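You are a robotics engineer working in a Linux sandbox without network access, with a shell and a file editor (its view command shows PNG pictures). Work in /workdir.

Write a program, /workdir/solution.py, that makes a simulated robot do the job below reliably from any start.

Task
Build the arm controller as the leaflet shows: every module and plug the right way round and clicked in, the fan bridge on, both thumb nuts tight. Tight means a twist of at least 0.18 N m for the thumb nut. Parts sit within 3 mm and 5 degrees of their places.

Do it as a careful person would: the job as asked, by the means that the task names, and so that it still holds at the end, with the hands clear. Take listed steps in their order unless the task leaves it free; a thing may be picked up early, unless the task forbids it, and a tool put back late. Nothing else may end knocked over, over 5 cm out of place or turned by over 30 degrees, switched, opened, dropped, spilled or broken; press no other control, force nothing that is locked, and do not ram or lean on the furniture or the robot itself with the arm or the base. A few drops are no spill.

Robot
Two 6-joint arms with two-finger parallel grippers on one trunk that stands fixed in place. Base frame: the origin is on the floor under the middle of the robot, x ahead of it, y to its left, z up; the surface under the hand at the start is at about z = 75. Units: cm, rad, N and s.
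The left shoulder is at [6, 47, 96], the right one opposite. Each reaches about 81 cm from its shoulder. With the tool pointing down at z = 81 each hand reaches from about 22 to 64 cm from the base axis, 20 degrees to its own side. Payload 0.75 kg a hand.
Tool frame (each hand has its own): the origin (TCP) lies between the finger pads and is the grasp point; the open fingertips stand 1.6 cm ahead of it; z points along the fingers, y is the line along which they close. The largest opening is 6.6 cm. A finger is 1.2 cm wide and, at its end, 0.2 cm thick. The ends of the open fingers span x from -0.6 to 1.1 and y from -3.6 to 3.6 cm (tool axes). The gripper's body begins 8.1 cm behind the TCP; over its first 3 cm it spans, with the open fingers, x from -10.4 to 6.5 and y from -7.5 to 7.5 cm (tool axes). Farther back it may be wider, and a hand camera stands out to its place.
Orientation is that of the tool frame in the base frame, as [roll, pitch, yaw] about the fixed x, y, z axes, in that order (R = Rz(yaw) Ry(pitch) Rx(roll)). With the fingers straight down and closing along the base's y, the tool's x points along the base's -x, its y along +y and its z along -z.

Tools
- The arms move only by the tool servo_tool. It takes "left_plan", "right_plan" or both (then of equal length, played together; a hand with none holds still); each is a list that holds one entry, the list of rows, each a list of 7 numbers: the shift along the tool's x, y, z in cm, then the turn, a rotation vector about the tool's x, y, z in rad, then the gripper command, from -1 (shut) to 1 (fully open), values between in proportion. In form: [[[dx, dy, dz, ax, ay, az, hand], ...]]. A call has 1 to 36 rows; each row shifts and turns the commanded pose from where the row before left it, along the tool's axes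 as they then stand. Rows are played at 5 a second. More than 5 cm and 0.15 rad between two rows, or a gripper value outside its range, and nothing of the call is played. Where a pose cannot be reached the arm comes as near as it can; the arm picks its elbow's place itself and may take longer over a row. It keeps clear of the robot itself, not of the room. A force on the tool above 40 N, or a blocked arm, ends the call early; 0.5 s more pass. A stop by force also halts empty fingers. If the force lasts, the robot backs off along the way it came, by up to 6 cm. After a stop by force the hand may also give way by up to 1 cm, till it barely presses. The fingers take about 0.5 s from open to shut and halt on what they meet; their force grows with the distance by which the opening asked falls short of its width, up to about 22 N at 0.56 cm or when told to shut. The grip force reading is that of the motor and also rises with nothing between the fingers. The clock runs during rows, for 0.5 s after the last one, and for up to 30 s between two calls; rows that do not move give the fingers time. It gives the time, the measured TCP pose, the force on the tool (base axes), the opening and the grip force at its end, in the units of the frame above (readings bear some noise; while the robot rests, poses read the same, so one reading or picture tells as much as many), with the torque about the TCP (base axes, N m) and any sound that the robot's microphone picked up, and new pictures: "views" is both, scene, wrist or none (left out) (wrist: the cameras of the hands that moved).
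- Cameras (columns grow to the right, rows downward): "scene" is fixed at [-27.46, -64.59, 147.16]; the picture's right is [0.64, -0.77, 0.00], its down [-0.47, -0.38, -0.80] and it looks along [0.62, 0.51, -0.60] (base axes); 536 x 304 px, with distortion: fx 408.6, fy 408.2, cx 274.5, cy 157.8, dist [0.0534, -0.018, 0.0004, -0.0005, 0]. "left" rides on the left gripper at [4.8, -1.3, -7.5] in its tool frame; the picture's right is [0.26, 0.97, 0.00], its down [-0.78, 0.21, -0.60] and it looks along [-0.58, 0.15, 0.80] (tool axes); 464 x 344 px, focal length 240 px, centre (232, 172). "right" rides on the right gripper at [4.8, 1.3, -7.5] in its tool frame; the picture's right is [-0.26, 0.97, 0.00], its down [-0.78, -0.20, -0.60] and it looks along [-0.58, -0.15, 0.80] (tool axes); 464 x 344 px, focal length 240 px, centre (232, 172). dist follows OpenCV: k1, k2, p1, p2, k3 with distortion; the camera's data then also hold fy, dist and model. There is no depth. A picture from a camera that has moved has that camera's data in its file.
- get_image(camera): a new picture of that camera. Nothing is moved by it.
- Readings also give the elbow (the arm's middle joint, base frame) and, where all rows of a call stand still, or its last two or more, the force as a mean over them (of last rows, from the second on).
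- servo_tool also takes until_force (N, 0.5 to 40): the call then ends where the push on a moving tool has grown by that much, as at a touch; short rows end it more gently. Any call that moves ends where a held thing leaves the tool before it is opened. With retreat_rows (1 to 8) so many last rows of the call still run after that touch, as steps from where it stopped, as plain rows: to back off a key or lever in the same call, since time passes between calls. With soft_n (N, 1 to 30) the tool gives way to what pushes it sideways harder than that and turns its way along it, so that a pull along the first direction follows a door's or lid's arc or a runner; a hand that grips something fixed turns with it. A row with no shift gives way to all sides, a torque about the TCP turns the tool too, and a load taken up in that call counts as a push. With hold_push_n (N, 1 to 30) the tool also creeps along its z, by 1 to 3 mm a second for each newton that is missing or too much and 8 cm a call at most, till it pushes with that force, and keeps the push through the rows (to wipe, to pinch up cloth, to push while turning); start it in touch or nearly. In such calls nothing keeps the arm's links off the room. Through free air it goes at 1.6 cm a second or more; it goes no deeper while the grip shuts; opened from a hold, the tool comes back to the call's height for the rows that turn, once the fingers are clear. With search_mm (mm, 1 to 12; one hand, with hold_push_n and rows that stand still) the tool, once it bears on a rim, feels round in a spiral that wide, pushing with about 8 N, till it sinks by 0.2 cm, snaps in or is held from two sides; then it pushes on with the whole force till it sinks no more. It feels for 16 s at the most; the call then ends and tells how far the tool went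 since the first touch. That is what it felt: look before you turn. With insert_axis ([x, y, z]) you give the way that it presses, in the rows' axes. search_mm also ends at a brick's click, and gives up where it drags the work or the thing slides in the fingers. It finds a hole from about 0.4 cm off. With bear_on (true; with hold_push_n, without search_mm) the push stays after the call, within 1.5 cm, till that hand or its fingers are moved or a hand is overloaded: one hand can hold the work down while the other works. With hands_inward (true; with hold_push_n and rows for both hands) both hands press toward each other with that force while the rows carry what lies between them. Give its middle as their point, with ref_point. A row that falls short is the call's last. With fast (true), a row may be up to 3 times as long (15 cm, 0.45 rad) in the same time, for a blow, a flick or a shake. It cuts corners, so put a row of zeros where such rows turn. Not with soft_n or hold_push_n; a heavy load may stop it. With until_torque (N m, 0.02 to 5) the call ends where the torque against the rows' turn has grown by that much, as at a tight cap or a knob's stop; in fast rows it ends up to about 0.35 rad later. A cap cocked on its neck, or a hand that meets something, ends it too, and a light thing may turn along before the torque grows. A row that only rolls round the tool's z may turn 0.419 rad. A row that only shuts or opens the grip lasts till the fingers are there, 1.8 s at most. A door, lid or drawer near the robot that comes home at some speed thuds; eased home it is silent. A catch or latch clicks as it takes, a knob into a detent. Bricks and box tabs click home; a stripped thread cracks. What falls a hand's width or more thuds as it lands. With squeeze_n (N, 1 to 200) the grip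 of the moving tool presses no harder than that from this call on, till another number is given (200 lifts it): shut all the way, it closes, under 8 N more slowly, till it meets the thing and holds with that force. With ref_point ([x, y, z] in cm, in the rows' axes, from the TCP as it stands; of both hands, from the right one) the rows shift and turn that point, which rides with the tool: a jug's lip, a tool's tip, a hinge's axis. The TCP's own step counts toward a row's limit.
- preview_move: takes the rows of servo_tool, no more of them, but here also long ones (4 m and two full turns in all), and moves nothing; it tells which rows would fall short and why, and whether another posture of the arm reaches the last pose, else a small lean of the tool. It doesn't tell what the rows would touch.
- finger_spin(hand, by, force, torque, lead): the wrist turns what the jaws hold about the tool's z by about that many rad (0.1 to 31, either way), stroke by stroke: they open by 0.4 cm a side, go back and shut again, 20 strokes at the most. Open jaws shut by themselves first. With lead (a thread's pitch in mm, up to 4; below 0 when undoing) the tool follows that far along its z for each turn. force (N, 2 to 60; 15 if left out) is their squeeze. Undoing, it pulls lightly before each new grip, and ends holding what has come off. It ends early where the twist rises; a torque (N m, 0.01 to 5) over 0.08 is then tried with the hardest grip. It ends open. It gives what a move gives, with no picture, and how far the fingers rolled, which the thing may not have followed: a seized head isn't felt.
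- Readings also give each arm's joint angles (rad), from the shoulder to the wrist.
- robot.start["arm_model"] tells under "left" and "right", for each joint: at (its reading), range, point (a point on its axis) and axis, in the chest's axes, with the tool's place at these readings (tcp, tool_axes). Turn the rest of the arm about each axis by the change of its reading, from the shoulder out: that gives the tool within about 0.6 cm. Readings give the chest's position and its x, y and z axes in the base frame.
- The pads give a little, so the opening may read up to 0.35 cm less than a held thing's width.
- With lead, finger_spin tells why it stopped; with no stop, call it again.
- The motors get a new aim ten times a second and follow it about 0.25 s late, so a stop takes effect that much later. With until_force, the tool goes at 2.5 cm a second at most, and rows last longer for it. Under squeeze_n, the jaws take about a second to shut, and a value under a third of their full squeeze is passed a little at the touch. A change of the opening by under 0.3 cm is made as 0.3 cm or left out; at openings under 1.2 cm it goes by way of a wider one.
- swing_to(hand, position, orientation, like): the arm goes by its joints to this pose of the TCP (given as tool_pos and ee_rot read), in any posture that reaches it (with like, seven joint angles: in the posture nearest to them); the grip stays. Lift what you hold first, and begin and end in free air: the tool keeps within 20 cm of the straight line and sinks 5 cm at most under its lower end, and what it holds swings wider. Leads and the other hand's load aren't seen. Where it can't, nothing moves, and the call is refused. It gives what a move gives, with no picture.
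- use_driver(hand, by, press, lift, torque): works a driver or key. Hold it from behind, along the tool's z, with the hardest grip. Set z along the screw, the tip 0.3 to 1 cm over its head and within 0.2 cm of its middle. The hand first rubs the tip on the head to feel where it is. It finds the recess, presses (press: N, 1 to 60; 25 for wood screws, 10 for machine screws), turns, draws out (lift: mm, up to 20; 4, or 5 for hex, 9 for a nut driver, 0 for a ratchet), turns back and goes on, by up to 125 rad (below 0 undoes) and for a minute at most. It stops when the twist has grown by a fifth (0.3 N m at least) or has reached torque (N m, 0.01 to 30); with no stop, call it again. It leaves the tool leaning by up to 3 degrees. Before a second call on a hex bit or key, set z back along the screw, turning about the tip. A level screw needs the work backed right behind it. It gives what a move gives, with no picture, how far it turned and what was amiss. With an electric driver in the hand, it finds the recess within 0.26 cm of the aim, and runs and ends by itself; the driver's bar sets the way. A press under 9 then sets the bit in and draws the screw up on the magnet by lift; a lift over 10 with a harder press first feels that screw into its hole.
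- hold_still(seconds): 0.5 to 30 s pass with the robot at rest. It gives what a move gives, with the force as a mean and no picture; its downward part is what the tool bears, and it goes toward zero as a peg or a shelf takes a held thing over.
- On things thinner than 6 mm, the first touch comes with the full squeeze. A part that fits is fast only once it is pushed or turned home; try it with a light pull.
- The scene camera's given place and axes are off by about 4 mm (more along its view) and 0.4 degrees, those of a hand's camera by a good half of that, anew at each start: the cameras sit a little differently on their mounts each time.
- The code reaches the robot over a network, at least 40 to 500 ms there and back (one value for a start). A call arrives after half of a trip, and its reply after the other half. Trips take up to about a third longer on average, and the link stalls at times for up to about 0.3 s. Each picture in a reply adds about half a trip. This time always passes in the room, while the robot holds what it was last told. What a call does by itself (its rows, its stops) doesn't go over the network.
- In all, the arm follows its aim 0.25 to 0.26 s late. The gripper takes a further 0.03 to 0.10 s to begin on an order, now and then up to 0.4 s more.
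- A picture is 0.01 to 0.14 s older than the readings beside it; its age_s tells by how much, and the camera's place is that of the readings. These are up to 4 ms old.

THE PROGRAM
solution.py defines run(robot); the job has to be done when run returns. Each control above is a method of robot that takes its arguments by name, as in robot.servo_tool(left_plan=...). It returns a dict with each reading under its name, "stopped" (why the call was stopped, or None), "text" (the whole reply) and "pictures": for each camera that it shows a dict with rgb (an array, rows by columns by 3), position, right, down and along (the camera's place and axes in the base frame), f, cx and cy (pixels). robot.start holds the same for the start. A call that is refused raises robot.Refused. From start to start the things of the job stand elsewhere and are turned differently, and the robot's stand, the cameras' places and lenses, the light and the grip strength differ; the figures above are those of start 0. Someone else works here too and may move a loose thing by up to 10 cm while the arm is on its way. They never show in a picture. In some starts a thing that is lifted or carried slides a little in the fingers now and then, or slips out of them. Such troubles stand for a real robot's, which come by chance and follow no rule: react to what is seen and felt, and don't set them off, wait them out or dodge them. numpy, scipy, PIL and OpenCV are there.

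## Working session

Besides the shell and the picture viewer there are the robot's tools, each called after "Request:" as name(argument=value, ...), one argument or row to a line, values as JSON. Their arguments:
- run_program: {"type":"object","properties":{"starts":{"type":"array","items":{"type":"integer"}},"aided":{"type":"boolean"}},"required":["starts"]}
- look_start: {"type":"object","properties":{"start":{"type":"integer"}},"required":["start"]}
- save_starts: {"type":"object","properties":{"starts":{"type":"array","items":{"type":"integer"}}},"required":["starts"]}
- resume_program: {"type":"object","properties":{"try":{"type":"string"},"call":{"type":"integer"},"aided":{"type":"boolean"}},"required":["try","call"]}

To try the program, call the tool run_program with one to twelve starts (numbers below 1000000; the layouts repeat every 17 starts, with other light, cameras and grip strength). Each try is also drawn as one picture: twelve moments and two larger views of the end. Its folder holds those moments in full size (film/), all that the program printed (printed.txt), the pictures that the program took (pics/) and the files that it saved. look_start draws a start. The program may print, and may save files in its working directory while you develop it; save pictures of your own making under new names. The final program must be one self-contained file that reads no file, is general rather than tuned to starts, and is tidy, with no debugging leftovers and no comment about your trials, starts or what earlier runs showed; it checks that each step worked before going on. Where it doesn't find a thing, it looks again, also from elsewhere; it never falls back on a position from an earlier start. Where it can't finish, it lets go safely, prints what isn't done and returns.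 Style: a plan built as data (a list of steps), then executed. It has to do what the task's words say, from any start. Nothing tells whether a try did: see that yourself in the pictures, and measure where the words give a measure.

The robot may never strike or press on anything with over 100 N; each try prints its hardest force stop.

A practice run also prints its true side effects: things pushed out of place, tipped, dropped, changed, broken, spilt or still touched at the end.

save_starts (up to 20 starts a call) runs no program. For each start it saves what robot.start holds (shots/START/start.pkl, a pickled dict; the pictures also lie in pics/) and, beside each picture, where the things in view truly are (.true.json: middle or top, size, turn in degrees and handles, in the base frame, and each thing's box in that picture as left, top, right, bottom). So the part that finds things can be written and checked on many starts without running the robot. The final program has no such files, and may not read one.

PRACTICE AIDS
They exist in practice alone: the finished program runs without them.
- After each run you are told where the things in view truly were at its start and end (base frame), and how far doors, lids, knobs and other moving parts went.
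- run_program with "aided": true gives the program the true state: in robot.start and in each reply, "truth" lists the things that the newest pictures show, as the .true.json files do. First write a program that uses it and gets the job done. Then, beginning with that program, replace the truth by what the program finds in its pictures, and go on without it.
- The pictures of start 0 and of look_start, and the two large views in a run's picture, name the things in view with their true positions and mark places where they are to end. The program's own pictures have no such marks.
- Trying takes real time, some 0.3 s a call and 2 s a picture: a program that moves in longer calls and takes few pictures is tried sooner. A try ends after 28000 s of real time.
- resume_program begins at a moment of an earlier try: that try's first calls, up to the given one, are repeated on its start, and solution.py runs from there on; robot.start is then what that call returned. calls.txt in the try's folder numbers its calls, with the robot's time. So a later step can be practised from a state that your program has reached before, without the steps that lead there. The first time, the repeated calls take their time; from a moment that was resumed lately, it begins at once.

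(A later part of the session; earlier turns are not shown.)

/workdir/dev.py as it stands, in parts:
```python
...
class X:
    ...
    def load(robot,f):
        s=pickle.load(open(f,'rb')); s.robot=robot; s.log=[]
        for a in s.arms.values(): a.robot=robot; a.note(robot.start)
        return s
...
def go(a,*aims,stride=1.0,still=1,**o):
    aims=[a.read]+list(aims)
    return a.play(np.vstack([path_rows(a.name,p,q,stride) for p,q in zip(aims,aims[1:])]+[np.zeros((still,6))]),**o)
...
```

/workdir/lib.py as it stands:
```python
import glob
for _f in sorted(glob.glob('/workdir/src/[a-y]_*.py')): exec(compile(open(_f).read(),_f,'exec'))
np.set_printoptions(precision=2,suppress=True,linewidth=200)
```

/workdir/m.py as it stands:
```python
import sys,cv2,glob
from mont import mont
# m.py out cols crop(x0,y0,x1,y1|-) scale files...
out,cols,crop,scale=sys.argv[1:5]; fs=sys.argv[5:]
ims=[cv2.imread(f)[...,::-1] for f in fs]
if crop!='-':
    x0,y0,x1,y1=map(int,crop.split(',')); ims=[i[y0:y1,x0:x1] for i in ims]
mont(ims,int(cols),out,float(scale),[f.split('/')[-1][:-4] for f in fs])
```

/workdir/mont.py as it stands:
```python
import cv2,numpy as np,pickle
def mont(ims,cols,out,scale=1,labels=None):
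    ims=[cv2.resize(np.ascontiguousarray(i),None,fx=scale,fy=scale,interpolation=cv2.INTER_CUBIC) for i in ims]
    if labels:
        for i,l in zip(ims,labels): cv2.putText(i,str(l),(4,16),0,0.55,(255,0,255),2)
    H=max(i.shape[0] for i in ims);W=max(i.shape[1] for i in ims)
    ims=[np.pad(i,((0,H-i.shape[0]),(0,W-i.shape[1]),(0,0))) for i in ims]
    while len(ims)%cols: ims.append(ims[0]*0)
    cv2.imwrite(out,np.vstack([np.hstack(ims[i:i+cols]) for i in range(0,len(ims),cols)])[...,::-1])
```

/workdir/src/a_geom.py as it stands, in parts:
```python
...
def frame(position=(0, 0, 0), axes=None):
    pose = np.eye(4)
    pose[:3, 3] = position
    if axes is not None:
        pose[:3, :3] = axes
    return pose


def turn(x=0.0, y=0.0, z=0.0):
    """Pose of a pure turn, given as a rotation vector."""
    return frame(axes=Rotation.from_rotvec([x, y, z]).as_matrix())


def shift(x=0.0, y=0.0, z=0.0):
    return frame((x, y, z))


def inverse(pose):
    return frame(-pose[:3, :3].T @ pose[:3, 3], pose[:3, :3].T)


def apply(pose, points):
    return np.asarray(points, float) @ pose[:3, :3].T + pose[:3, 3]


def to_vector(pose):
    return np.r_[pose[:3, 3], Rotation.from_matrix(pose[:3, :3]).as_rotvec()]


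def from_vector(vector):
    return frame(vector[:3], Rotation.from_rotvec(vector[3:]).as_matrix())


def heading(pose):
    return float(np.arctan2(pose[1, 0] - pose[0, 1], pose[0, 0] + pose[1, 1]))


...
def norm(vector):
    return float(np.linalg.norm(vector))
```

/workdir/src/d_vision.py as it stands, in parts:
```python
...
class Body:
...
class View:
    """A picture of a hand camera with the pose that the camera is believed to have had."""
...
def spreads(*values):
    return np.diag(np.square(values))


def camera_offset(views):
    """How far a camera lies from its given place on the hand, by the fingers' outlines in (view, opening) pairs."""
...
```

```bash
cd /workdir; ls shots/5/pics; python - <<'E'
import pickle
r=pickle.load(open('shots/5/start.pkl','rb'))
for h in('left','right'):
    m=r['arm_model'][h]; print(h,[(j['at'],j['range']) for j in (m['joints'] if 'joints' in m else m)] if True else m)
print(r['text'][:1500])
E
python m.py v/a.png 3 - 1.2 shots/5/pics/*.png shots/6/pics/*.png
```

```text
000_left.json
000_left.png
000_left.true.json
000_right.json
000_right.png
000_right.true.json
000_scene.json
000_scene.png
000_scene.true.jsonTraceback (most recent call last):
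  File "<stdin>", line 4, in <module>
TypeError: string indices must be integers, not 'str'
```

View /workdir/v/a.png

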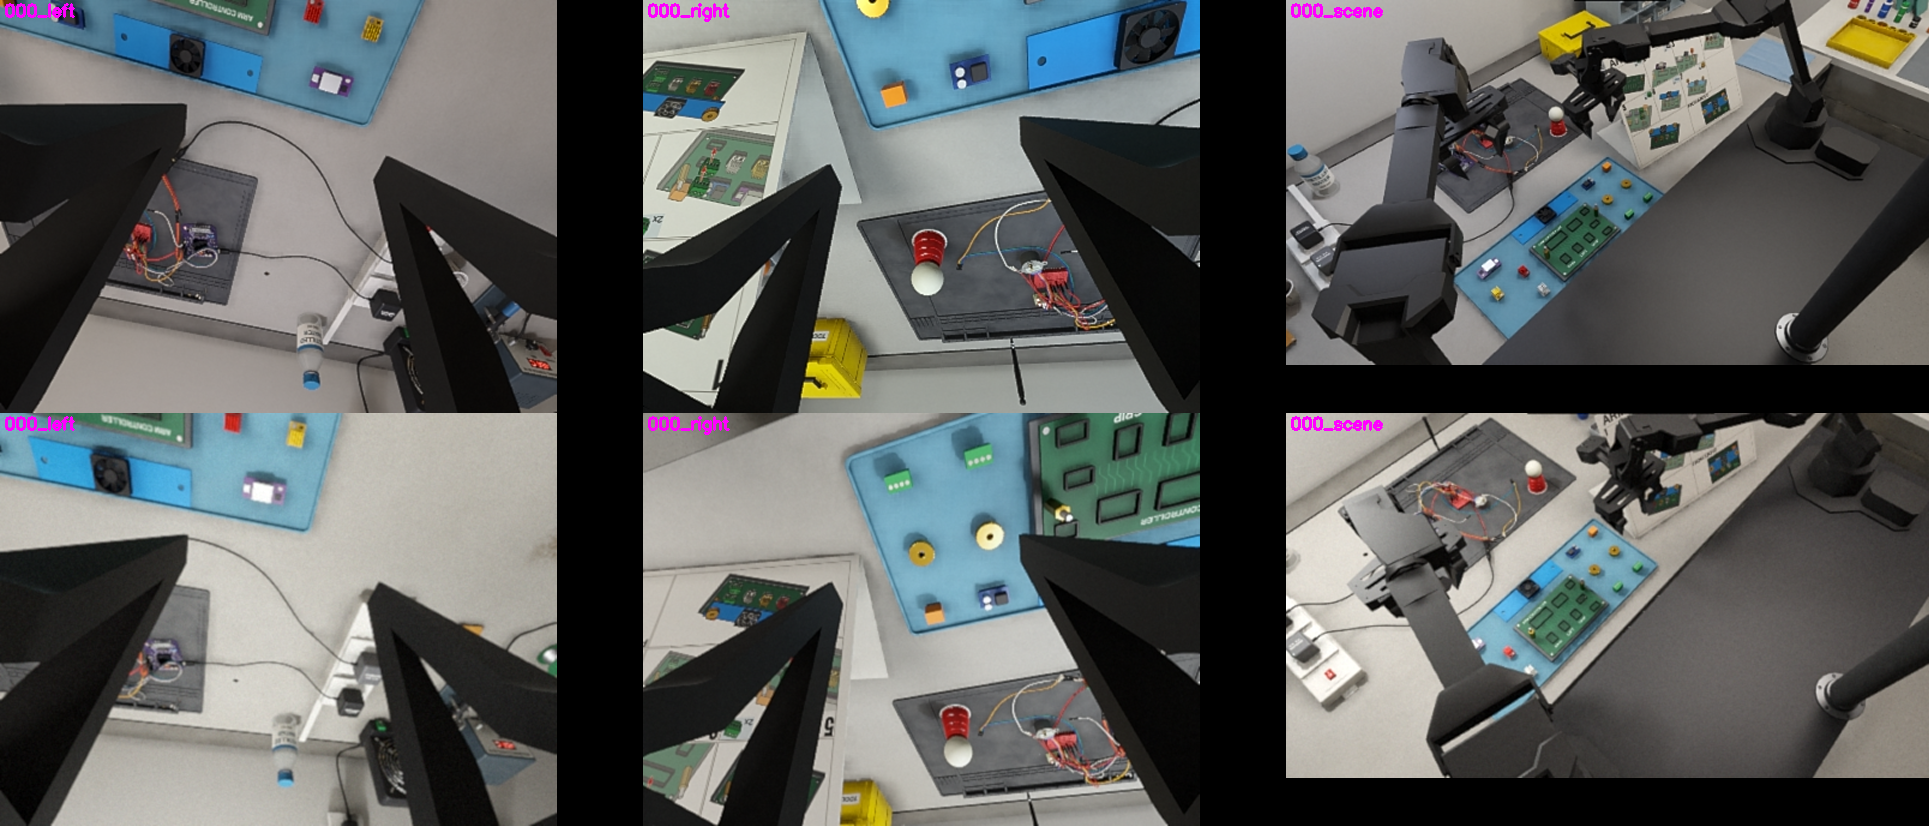

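```bash
cd /workdir; mkdir -p old; cp -r src dev.py old/; python - <<'E'
import pickle
r=pickle.load(open('shots/5/start.pkl','rb'))
for h in('left','right'):
    m=r['arm_model'][h]; print(h,type(m), m.keys() if isinstance(m,dict) else '')
    print(m['range'], m['axis'])
E
cat > src/e_kin.py <<'E'


# ---------------------------------------------------------------- arm geometry

SHOULDER = {'left': np.array([6.0, 47.0, 96.0]), 'right': np.array([6.0, -47.0, 96.0])}
UPPER_ARM, FOREARM, HAND, ELBOW_SET = np.hypot(30.0, 6.0), 30.0, 19.97, np.arctan2(6.0, 30.0)
LOWEST_ANGLES = np.array([-1.19, 0.07, 0.52, -2.9, 0.3, -2.9])
HIGHEST_ANGLES = np.array([1.19, 2.0, 2.6, 2.9, 2.15, 2.9])
JOINT_STIFFNESS = np.array([43.0, 265.0, 227.0, 10.0, 37.0, 10.0])         # N m per rad
POINTING_DOWN = turn(y=np.pi)


def about_y(angle):
    c, s = np.cos(angle), np.sin(angle)
    return np.array([[c, 0, s], [0, 1, 0], [-s, 0, c]])


def about_z(angle):
    c, s = np.cos(angle), np.sin(angle)
    return np.array([[c, -s, 0], [s, c, 0], [0, 0, 1]])


def tool_pose(hand, q):
    upper, fore = q[1] + ELBOW_SET, q[1] + q[2]
    wrist = [UPPER_ARM * np.sin(upper) + FOREARM * np.sin(fore), 0, UPPER_ARM * np.cos(upper) + FOREARM * np.cos(fore)]
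    axes = about_z(q[0]) @ about_y(fore) @ about_z(q[3]) @ about_y(q[4]) @ about_z(q[5])
    return frame(SHOULDER[hand] + about_z(q[0]) @ wrist + HAND * axes[:, 2], axes)


def joint_angles(hand, pose):
    """The six angles for a tool pose; beyond its reach, the arm is stretched toward it."""
    x, y, z = pose[:3, 3] - HAND * pose[:3, 2] - SHOULDER[hand]
    cosine = (x * x + y * y + z * z - UPPER_ARM ** 2 - FOREARM ** 2) / (2 * UPPER_ARM * FOREARM)
    bend, waist = np.arccos(np.clip(cosine, -1, 1)), np.arctan2(y, x)
    upper = np.arctan2(np.hypot(x, y), z) - np.arctan2(FOREARM * np.sin(bend), UPPER_ARM + FOREARM * np.cos(bend))
    m = (about_z(waist) @ about_y(upper + bend)).T @ pose[:3, :3]
    return np.array([waist, upper - ELBOW_SET, bend + ELBOW_SET, np.arctan2(m[1, 2], m[0, 2]),
                     np.arccos(np.clip(m[2, 2], -1, 1)), np.arctan2(m[2, 1], -m[2, 0])])


def path(hand, start, goal, stride, straight=True):
    """Poses from start to goal, close enough for rows of servo_tool; the tool turns as the joints lead it."""
    q0, q1 = joint_angles(hand, start), joint_angles(hand, goal)
    count = 1
    while True:
        poses = [tool_pose(hand, q) for q in np.linspace(q0, q1, count + 1)]
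        if straight:
            poses = [frame(point, pose[:3, :3]) for point, pose in zip(np.linspace(start[:3, 3], goal[:3, 3], count + 1), poses)]
        rows = rows_along(poses)
        excess = max(np.linalg.norm(rows[:, :3], axis=1).max() / stride, np.linalg.norm(rows[:, 3:], axis=1).max() / 0.14)
        if excess <= 1:
            return poses
        count = int(count * excess) + 1


def rows_along(poses):
    return np.array([to_vector(inverse(a) @ b) for a, b in zip(poses, poses[1:])])
E
cat > src/f_arm.py <<'E'


# ---------------------------------------------------------------- arms that learn where they truly are

FULL_OPENING = 6.6
TOUCH = 7.0                                       # N; the joints' friction alone reads less
FAULT_DOUBT = spreads(*[0.025] * 6, 0.01, 0.01, 0.15, 0.15, 0.5, *[0.08] * 3, *[0.005] * 3)
PLAY = spreads(0.07, 0.07, 0.05, 0.004, 0.004, 0.003)


class Setback(Exception):
    """Something did not go as planned; the step is taken up again from what can be seen."""


class Calibration:
    """A Kalman filter over the faults of both arms and the board's x, y and heading.

    An arm's faults are its joints' offsets, the sag of two joints, its stand's place and its camera's seat.
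    """

    FAULTS = {'left': slice(3, 20), 'right': slice(20, 37)}

    def __init__(self):
        self.state = np.zeros(37)
        self.doubt = block_diag(spreads(4, 4, 0.2), FAULT_DOUBT, FAULT_DOUBT)

    def board_pose(self, state):
        return shift(state[0], state[1], TABLE + TRAY_FLOOR) @ turn(z=state[2])

    def true_pose(self, hand, read, state):
        faults, q = state[self.FAULTS[hand]], joint_angles(hand, read)
        lever = norm((read[:3, 3] - SHOULDER[hand])[:2]) / 50 - 1
        q += faults[:6] + (0, faults[6] * lever, faults[7] * np.cos(q[1] + q[2]), 0, 0, 0)
        return shift(*faults[8:11]) @ tool_pose(hand, q) @ from_vector(faults[11:])

    def on_board(self, arm, state):
        return inverse(self.board_pose(state)) @ self.true_pose(arm.name, arm.read, state)

    def expected_error(self, arm):
        """Covariance of the tool's pose on the board, in the tool's axes, and how that pose depends on the state."""
        back = inverse(self.on_board(arm, self.state))
        slopes = np.stack([to_vector(back @ self.on_board(arm, self.state + 1e-5 * step)) * 1e5
                           for step in np.eye(len(self.state))], 1)
        return slopes @ self.doubt @ slopes.T + PLAY, slopes

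    def learn(self, arm, seen, doubt_left):
        """Take in that a picture shows the tool at this pose on the board."""
        expected, slopes = self.expected_error(arm)
        gain = self.doubt @ slopes.T @ np.linalg.inv(expected)
        self.state = self.state + gain @ to_vector(inverse(self.on_board(arm, self.state)) @ seen)
        self.doubt = self.doubt + gain @ (doubt_left - expected) @ gain.T
        self.doubt[3:, 3:] += 2e-4 * block_diag(FAULT_DOUBT, FAULT_DOUBT)
        arm.slack = inverse(self.on_board(arm, self.state)) @ seen

    def board_was_touched(self):
        self.doubt[:3, :3] += spreads(0.2, 0.2, 0.015)


class Arm:
    def __init__(self, robot, name, calibration):
        self.robot, self.name, self.calibration = robot, name, calibration
        self.slack, self.load, self.clicked = np.eye(4), None, False
        self.note(robot.start)
        self.opening, self.aim = self.width, self.read
        picture = robot.start['pictures'][name]
        axes = Rotation.from_matrix(np.stack([picture['right'], picture['down'], picture['along']], 1)).as_matrix()
        self.mount = inverse(self.read) @ frame(picture['position'], axes)
        self.mount = shift(*camera_offset([(View(picture, self.mount), self.width)])) @ self.mount

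    def note(self, reply):
        self.read = frame(reply[f'{self.name}_tool_pos'], Rotation.from_euler('xyz', reply[f'{self.name}_ee_rot']).as_matrix())
        self.width = reply[f'{self.name}_width']
        self.force = np.array(reply.get(f'{self.name}_mean force', reply[f'{self.name}_ft_force']))
        self.twist = reply[f'{self.name}_ft_torque'][2]
        self.clicked |= any(line.startswith('heard') and ('snap' in line or 'click' in line)
                            for line in reply['text'].splitlines())

    @property
    def pose(self):
        return self.calibration.true_pose(self.name, self.read, self.calibration.state) @ self.slack

    @property
    def angles(self):
        return joint_angles(self.name, self.read)

    def reading_at(self, goal, rounds=4):
        read = goal
        for _ in range(rounds):
            read = read @ inverse(self.calibration.true_pose(self.name, read, self.calibration.state) @ self.slack) @ goal
        return read

    def angles_at(self, goal):
        """The joints' angles for a true pose; None if it is out of reach."""
        q = joint_angles(self.name, goal) - self.calibration.state[Calibration.FAULTS[self.name]][:6]
        return q if (LOWEST_ANGLES < q).all() and (q < HIGHEST_ANGLES).all() else None

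    def fingers(self):
        return [Body(FINGERS[side], self.pose @ shift(y=side * self.width / 2)) for side in (-1, 1)]

    def picture(self):
        self.slack = np.eye(4)
        return View(self.robot.get_image(camera=self.name)['pictures'][self.name], self.pose @ self.mount)

    def play(self, rows, **options):
        """Play rows with the jaws as last ordered; returns why they were stopped, if they were."""
        grip = float(np.clip(2 * self.opening / FULL_OPENING - 1, -1, 1))
        for first in range(0, len(rows), 36):
            plan = [[*map(float, row), grip] for row in rows[first:first + 36]]
            reply = self.robot.servo_tool(**{f'{self.name}_plan': [plan]}, **options)
            self.note(reply)
            if self.load and self.width < 0.4:
                raise Setback(f'the {self.load.name} slipped out of the fingers')
            if reply['stopped']:
                self.aim = self.read
                return reply['stopped']
        return None

    def move(self, *goals, stride=3.0, straight=True):
        """Move through free air by way of these true poses."""
        aims = [self.read] + [self.reading_at(goal) for goal in goals]
        rows = [row for a, b in zip(aims, aims[1:])
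                for row in [*rows_along(path(self.name, a, b, stride, straight)), np.zeros(6)]]
        stopped = self.play(rows, **({'until_force': 15.0} if stride < 0.6 else {}))
        self.aim = self.read
        if stopped:
            raise Setback(f'the {self.name} arm was stopped: {stopped}')

    def nudge(self, motion, still=1):
        """Add a small motion, in the tool's axes, to the command, which then may lie beyond what the tool touches."""
        self.aim = self.aim @ motion
        count = int(norm(motion[:3, 3]) / 0.4) + 1
        return self.play([to_vector(motion) / count] * count + [np.zeros(6)] * still)

    def relax(self):
        """Take back all that the command lies beyond the tool."""
        self.nudge(inverse(self.aim) @ self.read, still=2)

    def lean(self, force):
        """Add this force to the tool's push, by giving each joint the lead that its share of it takes."""
        q, here = self.angles, self.read[:3, 3]
        levers = np.array([tool_pose(self.name, q + 1e-4 * step)[:3, 3] - tool_pose(self.name, q)[:3, 3] for step in np.eye(6)]) * 100
        return self.nudge(inverse(tool_pose(self.name, q)) @ tool_pose(self.name, q + levers @ force / JOINT_STIFFNESS), still=2)

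    def jaws(self, opening):
        self.opening = min(opening, FULL_OPENING)
        self.play(np.zeros((3, 6)))

    def rise(self, height):
        """Go straight up; the shoulder's friction may take a second go."""
        goal = shift(z=height) @ self.pose
        for _ in range(3):
            if goal[2, 3] - self.pose[2, 3] < 0.3 * min(height, 2.0):
                break
            self.move(shift(z=0.6) @ goal, stride=2.0)

    def ease(self, goal, points, gate, depth, tolerance=0.055):
        """Sink onto goal in small steps, with these points of the tool centred before they pass the height gate.

        It ends at a touch, a click or depth under goal. Returns the height that is left over goal.
        """
        targets = apply(goal, points)
        for _ in range(45):
            errors = targets - apply(self.pose, points)
            error, yaw = errors.mean(0), heading(goal @ inverse(self.pose))
            height, centred = -error[2], np.linalg.norm(errors[:, :2], axis=1).max() < tolerance
            through = height < gate - 0.15
            if self.clicked or self.force[2] > TOUCH or (height < 0.07 - depth and (centred or through)):
                break
            sink = np.clip(height + depth, 0, 0.2) if centred or through else np.clip(height - gate - 0.2, 0, 0.25)
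            error, yaw = (error * 0, 0) if through else (0.7 * np.clip(error, -0.4, 0.4), 0.6 * yaw)
            self.nudge(inverse(self.pose) @ frame(self.pose[:3, 3] + (*error[:2], -sink), about_z(yaw) @ self.pose[:3, :3]))
        return float((apply(self.pose, points) - targets)[:, 2].mean())

    def roll(self, angle, point, advance=0.0, **options):
        """Turn about the line along the tool's z through point, and follow that line by advance."""
        count = int(abs(angle) / 0.14) + 1
        stopped = self.play([[0, 0, advance / count, 0, 0, angle / count]] * count, ref_point=[*map(float, point)], **options)
        if not stopped:
            self.aim = self.aim @ shift(*point) @ turn(z=angle) @ shift(*-np.array(point)) @ shift(z=advance)
        return stopped
E
```

```text
left <class 'dict'> dict_keys(['at', 'range', 'point', 'axis', 'slides', 'tcp', 'tool_axes'])
[[-3.05433, 3.05433], [-1.81514, 1.22173], [0.0, 0.0], [0.03491, 3.10669], [-3.05433, 3.05433], [-1.8326, 2.19911], [-3.05433, 3.05433]] [[0.0, 0.0, -1.0], [0.6408, 0.7677, 0.0], [0.0, 0.0, 0.0], [0.6408, 0.7677, 0.0], [-0.7656, 0.6391, -0.0735], [0.6409, 0.7676, -0.0015], [0.0122, -0.0082, 0.9999]]
right <class 'dict'> dict_keys(['at', 'range', 'point', 'axis', 'slides', 'tcp', 'tool_axes'])
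[[-3.05433, 3.05433], [-1.81514, 1.22173], [0.0, 0.0], [0.03491, 3.10669], [-3.05433, 3.05433], [-1.8326, 2.19911], [-3.05433, 3.05433]] [[0.0, 0.0, 1.0], [-0.8183, 0.5747, 0.0], [0.0, 0.0, 0.0], [-0.8183, 0.5747, 0.0], [0.5733, 0.8162, -0.0718], [-0.8183, 0.5748, 0.001], [-0.0106, -0.0133, -0.9999]]
```

```bash
cd /workdir; ls -la . src old; wc -l src/*.py; cat src/a_geom.py src/b_shape.py src/c_models.py
```

```text
.:
total 695256
drwxr-xr-x 10 agent agent      4096 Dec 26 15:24 .
drwxr-xr-x 22 root  root       4096 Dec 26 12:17 ..
-rw-r--r--  1 agent agent      3696 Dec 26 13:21 P.json
drwxr-xr-x  2 agent agent      4096 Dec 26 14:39 __pycache__
-rw-r--r--  1 agent agent      1803 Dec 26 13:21 bundle.log
-rw-r--r--  1 agent agent      3405 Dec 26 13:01 bundle.py
-rw-r--r--  1 agent agent     10667 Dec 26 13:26 d_vision_old.py
-rw-r--r--  1 agent agent       460 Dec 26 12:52 data.py
-rw-r--r--  1 agent agent      7787 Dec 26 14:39 dev.py
-rw-r--r--  1 agent agent      1400 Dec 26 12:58 fing.npy
-rw-r--r--  1 agent agent      2944 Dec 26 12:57 fing.py
-rw-r--r--  1 agent agent      1302 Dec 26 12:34 head0.py
-rw-r--r--  1 agent agent      2915 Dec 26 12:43 kin0.py
-rw-r--r--  1 agent agent       170 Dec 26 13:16 lib.py
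-rw-r--r--  1 agent agent       349 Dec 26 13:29 m.py
-rw-r--r--  1 agent agent      5648 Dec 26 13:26 models_dev.py
-rw-r--r--  1 agent agent       575 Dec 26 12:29 mont.py
drwxr-xr-x  3 agent agent      4096 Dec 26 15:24 old
drwxr-xr-x  2 agent agent      4096 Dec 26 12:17 pics
-rw-r--r--  1 agent agent     10844 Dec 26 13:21 poses.pkl
drwxr-xr-x 21 agent agent      4096 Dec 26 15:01 runs
-rw-r--r--  1 agent agent      1592 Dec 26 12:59 scene_dev.py
drwxr-xr-x 27 agent agent      4096 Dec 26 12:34 shots
-rw-r--r--  1 agent agent      1919 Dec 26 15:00 solution.py
drwxr-xr-x  2 agent agent      4096 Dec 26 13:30 src
drwxr-xr-x  3 agent agent      4096 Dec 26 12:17 start0
-rw-r--r--  1 agent agent  19312175 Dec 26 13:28 state1.pkl
-rw-r--r--  1 agent agent  21227824 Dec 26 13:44 state_bridge.pkl
-rw-r--r--  1 agent agent  34642253 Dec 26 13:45 state_nut.pkl
-rw-r--r--  1 agent agent  36558683 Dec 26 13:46 state_nut2.pkl
-rw-r--r--  1 agent agent   2067827 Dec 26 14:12 state_nut3.pkl
-rw-r--r--  1 agent agent   2546490 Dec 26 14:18 state_nut4.pkl
-rw-r--r--  1 agent agent  90215887 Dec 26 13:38 state_plug.pkl
-rw-r--r--  1 agent agent 101713885 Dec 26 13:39 state_plug2.pkl
-rw-r--r--  1 agent agent 103630126 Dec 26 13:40 state_plugged.pkl
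-rw-r--r--  1 agent agent  21227843 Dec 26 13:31 state_processor.pkl
-rw-r--r--  1 agent agent  55721872 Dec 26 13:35 state_red.pkl
-rw-r--r--  1 agent agent  32725884 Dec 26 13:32 state_regulator.pkl
-rw-r--r--  1 agent agent  44223886 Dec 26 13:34 state_relay.pkl
-rw-r--r--  1 agent agent  78717880 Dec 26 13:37 state_white.pkl
-rw-r--r--  1 agent agent  67219880 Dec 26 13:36 state_yellow.pkl
-rw-r--r--  1 agent agent       348 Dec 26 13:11 t1.py
-rw-r--r--  1 agent agent       715 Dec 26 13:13 t2.py
-rw-r--r--  1 agent agent      1431 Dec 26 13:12 t3.py
-rw-r--r--  1 agent agent       747 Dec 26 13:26 t4.py
-rw-r--r--  1 agent agent       263 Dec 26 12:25 up.py
drwxr-xr-x  2 agent agent      4096 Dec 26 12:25 v

old:
total 20
drwxr-xr-x  3 agent agent 4096 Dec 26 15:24 .
drwxr-xr-x 10 agent agent 4096 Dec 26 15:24 ..
-rw-r--r--  1 agent agent 7787 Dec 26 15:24 dev.py
drwxr-xr-x  2 agent agent 4096 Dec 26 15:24 src

src:
total 56
drwxr-xr-x  2 agent agent  4096 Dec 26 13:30 .
drwxr-xr-x 10 agent agent  4096 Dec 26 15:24 ..
-rw-r--r--  1 agent agent  1181 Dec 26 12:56 a_geom.py
-rw-r--r--  1 agent agent  2481 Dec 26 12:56 b_shape.py
-rw-r--r--  1 agent agent  5229 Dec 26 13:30 c_models.py
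-rw-r--r--  1 agent agent 12546 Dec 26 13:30 d_vision.py
-rw-r--r--  1 agent agent  2670 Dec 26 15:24 e_kin.py
-rw-r--r--  1 agent agent  9067 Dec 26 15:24 f_arm.py
   52 src/a_geom.py
   51 src/b_shape.py
  101 src/c_models.py
  248 src/d_vision.py
   57 src/e_kin.py
  180 src/f_arm.py
  689 total
import numpy as np
import cv2
from scipy import sparse
from scipy.spatial.transform import Rotation


# ---------------------------------------------------------------- poses (4 x 4, cm)

def frame(position=(0, 0, 0), axes=None):
    pose = np.eye(4)
    pose[:3, 3] = position
    if axes is not None:
        pose[:3, :3] = axes
    return pose


def turn(x=0.0, y=0.0, z=0.0):
    """Pose of a pure turn, given as a rotation vector."""
    return frame(axes=Rotation.from_rotvec([x, y, z]).as_matrix())


def shift(x=0.0, y=0.0, z=0.0):
    return frame((x, y, z))


def inverse(pose):
    return frame(-pose[:3, :3].T @ pose[:3, 3], pose[:3, :3].T)


def apply(pose, points):
    return np.asarray(points, float) @ pose[:3, :3].T + pose[:3, 3]


def to_vector(pose):
    return np.r_[pose[:3, 3], Rotation.from_matrix(pose[:3, :3]).as_rotvec()]


def from_vector(vector):
    return frame(vector[:3], Rotation.from_rotvec(vector[3:]).as_matrix())


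def heading(pose):
    return float(np.arctan2(pose[1, 0] - pose[0, 1], pose[0, 0] + pose[1, 1]))


def wrap(angle):
    return (angle + np.pi) % (2 * np.pi) - np.pi


def norm(vector):
    return float(np.linalg.norm(vector))


# ---------------------------------------------------------------- solids

def prism(colour, ring, z0, z1):
    ring = np.asarray(ring, float)
    return colour, np.c_[ring, np.full(len(ring), z0)], np.c_[ring, np.full(len(ring), z1)]


def box(colour, x, y, size_x, size_y, z0, z1, bevel=0.0):
    a, b = size_x / 2, size_y / 2
    half = [(a, b - bevel), (a - bevel, b), (bevel - a, b), (-a, b - bevel)] if bevel else [(a, b), (-a, b)]
    return prism(colour, np.r_[half, -np.array(half)] + (x, y), z0, z1)


def cylinder(colour, x, y, radius, z0, z1, sides=16, phase=0.0):
    angles = phase + np.arange(sides) * 2 * np.pi / sides
    return prism(colour, np.c_[x + radius * np.cos(angles), y + radius * np.sin(angles)], z0, z1)


def walls(colour, x, y, size_x, size_y, thickness, z0, z1):
    """Four walls round an opening of the given size."""
    t = thickness
    return ([box(colour, x + s * (size_x + t) / 2, y, t, size_y + 2 * t, z0, z1) for s in (-1, 1)]
            + [box(colour, x, y + s * (size_y + t) / 2, size_x, t, z0, z1) for s in (-1, 1)])


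class Shape:
    """Convex solids. Faces with one colour and one facing share a shade; colour None is not compared."""

    def __init__(self, solids):
        points, self.faces, normals, self.shade_of, shades = [], [], [], [], {}
        for colour, low, high in solids:
            n, first = len(low), len(points)
            points += [*low, *high]
            rings = [n + np.arange(n), np.arange(n)[::-1]]
            if norm(high - low) > 0.05:
                rings += [np.array([i, (i + 1) % n, n + (i + 1) % n, n + i]) for i in range(n)]
            for ring in rings:
                corners = np.array([points[first + i] for i in ring])
                normal = np.cross(corners, np.roll(corners, -1, 0)).sum(0)
                normal /= norm(normal)
                level = abs(normal[2]) > 0.7
                facing = 'level' if level else round(np.arctan2(normal[1], normal[0]) * 4 / np.pi + 0.01) % 8
                self.faces.append(first + ring)
                normals.append(normal)
                self.shade_of.append(shades.setdefault((colour, facing), len(shades)) if colour else -1)
        self.points, self.normals = np.array(points), np.array(normals)
        self.anchors = np.array([ring[0] for ring in self.faces])
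        self.shades = np.array([np.array(colour) * (1.0 if facing == 'level' else 0.7)
                                for colour, facing in shades]).reshape(-1, 3)



# ---------------------------------------------------------------- the kit
# Each thing's origin is the middle of its underside; its axes are the board's once it is in place:
# x from the drivers toward the processor, y toward the BASE socket.

BLACK, DARK, STEEL = (22, 22, 25), (48, 48, 52), (175, 175, 178)
TRAY_BLUE, BOARD_GREEN = (90, 145, 178), (42, 100, 68)
PCB_TOP, SOCKET_TOP, POST_TOP, STUD_TOP = 1.72, 2.14, 4.6, 6.0
TRAY_SIZE, TRAY_FLOOR = np.array([20.9, 49.9]), 0.4

SOCKETS = {                                       # middle and size of the opening
    'processor': (2.625, 3.62, 2.14, 4.97),
    'regulator': (2.63, -2.21, 1.96, 3.15),
    'relay': (3.64, -6.61, 1.35, 1.72),
    'BASE': (-2.50, 5.435, 1.94, 1.555),
    'LIFT': (-2.50, 1.715, 1.94, 1.555),
    'GRIP': (-2.50, -2.00, 1.94, 1.555),
    'inner terminal': (-0.80, -5.62, 1.14, 2.05),
    'outer terminal': (-4.30, -6.21, 1.14, 2.05),
}
STUDS = {'first stud': (0.83, 7.835), 'second stud': (0.83, -7.835)}


def board_shape():
    solids = [box((85, 85, 95), 0, 0, 12, 18.4, 0.2, 1.12, 0.15), box(BOARD_GREEN, 0, 0, 11.04, 17.36, PCB_TOP - 0.16, PCB_TOP)]
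    solids += [cylinder(STEEL, x, y, 0.24, PCB_TOP, PCB_TOP + 0.005, 12) for x in (-5.09, 5.09) for y in (-8.12, 8.12)]
    for socket in SOCKETS.values():
        solids += walls(DARK, *socket, 0.135, PCB_TOP, SOCKET_TOP)
    for i, (x, y) in enumerate(STUDS.values()):
        solids += [cylinder((45, 70 + i, 20), x, y, 0.57, PCB_TOP, POST_TOP, 6, np.pi / 6),
                   cylinder((150, 125 + i, 35), x, y, 0.57, POST_TOP, POST_TOP + 0.005, 6, np.pi / 6),
                   cylinder((150, 150 + i, 150), x, y, 0.27, POST_TOP, STUD_TOP, 12)]
    lettering = [(4.8, 3.75, 7.3), (-4.45, 5.6, 2.3), (-4.45, 1.8, 2.3), (-4.45, -1.95, 2.3)]
    return Shape(solids + [box(None, x, y, 0.6, length, PCB_TOP, PCB_TOP + 0.003) for x, y, length in lettering])


def tray_shape():
    inner = TRAY_SIZE - 0.64
    return Shape([box(TRAY_BLUE, 0, 0, *inner, TRAY_FLOOR - 0.01, TRAY_FLOOR), box((165, 162, 165), 0, 0, 70, 100, -0.01, 0)]
                 + walls((80, 135, 170), 0, 0, *inner, 0.32, 0, 0.98))


def processor_shape():
    return Shape([box(BLACK, 0, 0, 1.9, 4.7, 0, 0.8), box((90, 45, 125), 0, 0, 2.42, 5.19, 0.8, 0.94),
                  box(STEEL, 0, -0.19, 1.98, 2.38, 0.94, 1.88), box((176, 176, 178), 0, -2.085, 0.86, 0.73, 0.94, 1.28),
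                  box(DARK, 0.3, 1.8, 0.76, 0.76, 0.94, 1.13), box((180, 175, 170), -0.7, 1.9, 0.35, 0.49, 0.94, 1.2)])


def regulator_shape():
    return Shape([box(BLACK, 0, 0, 1.7, 2.9, 0, 0.8), box((35, 55, 130), 0, 0, 2.23, 3.4, 0.8, 0.92),
                  box((65, 65, 70), 0, 0.7, 1.29, 1.31, 0.92, 1.82, 0.12)]
                 + [cylinder(STEEL, x, -0.895, 0.4, 0.92, 1.9) for x in (-0.495, 0.495)])


def relay_shape():
    return Shape([box(BLACK, 0, 0, 1.08, 1.45, 0, 0.75), box((225, 135, 40), 0, 0, 1.57, 1.965, 0.75, 2.35)])


def driver_shape(colour):
    fin, bed = tuple(0.95 * np.array(colour)), tuple(0.5 * np.array(colour))
    return Shape([box(BLACK, 0, 0, 1.65, 1.35, 0, 0.8), box(colour, 0, 0, 2.2, 1.81, 0.8, 0.94),
                  box(bed, 0.305, 0, 1.385, 1.38, 0.94, 1.23), box(DARK, -0.73, 0.4, 0.29, 0.375, 0.94, 1.13),
                  cylinder(STEEL, -0.75, -0.4, 0.21, 0.94, 1.15, 12)]
                 + [box(fin, 0.305, 0.313 * i, 1.385, 0.128, 1.23, 2.2) for i in range(-2, 3)])


def plug_shape():
    poles = (-0.75, -0.25, 0.25, 0.75)
    return Shape([box((35, 120, 65), 0, 0, 0.9, 1.75, 0, 0.76), box((60, 165, 95), 0, 0, 1.36, 2.16, 0.76, 2.2)]
                 + [cylinder(STEEL, 0.21, y, 0.185, 2.2, 2.205, 12) for y in poles]
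                 + [box(BLACK, -0.68, y, 0.02, 0.295, 1.09, 1.51) for y in poles])


def bridge_shape():
    return Shape([box((30, 135, 215), 0, 0, 4.4, 18.0, 0, 0.36), box(DARK, 0, 0, 3.97, 3.94, 0.36, 1.56, 0.2),
                  cylinder((30, 30, 36), 0, 0, 1.865, 1.56, 1.562, 24), cylinder((70, 70, 76), 0, 0, 0.71, 1.56, 1.564)]
                 + [cylinder((35, 75, 110), 0, y, 0.37, 0.36, 0.365) for y in (-7.84, 7.84)])


def nut_shape():
    return Shape([cylinder((110, 100, 30), 0, 0, 0.75, 0, 0.42), cylinder((175, 150, 45), 0, 0, 1.3, 0.42, 1.36, 32),
                  cylinder(BLACK, 0, 0, 0.335, 1.36, 1.365)])


def finger_shape(side):
    """A finger and its carrier in the tool's axes, with the jaws shut."""
    def section(z, x0, x1, y0, y1):
        return np.array([(x1, y1, z), (x0, y1, z), (x0, y0, z), (x1, y0, z)])

    carrier = np.array([(1.9, -3.8), (2.45, -4.2), (2.75, -4.8), (2.7, -5.4), (2.2, -6.0), (2.1, -8.1), (-1.5, -8.1), (-1.5, -3.8)])
    solids = [(section(-6.0, -2.8, 2.32, 0.7, 3.55), section(1.5, -0.13, 0.82, 0, 0.3)),
              (np.insert(carrier, 1, 3.6, 1), np.insert(carrier, 1, 0.6, 1))]
    return Shape([(None, (a * [1, side, 1])[::side], (b * [1, side, 1])[::side]) for a, b in solids])


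FINGERS = {side: finger_shape(side) for side in (-1, 1)}
FINGERTIP = np.array([0.35, 0.0, 1.5])
FINGER_EDGES = np.array([[(0.58, 0, 1.496), (0.06, 0, 1.506)],
                         [(-0.258, 0.035, 1.148), (-1.576, 0.392, -2.549)],
                         [(0.865, 0.407, 1.253), (1.362, 1.468, -1.2)]])
```

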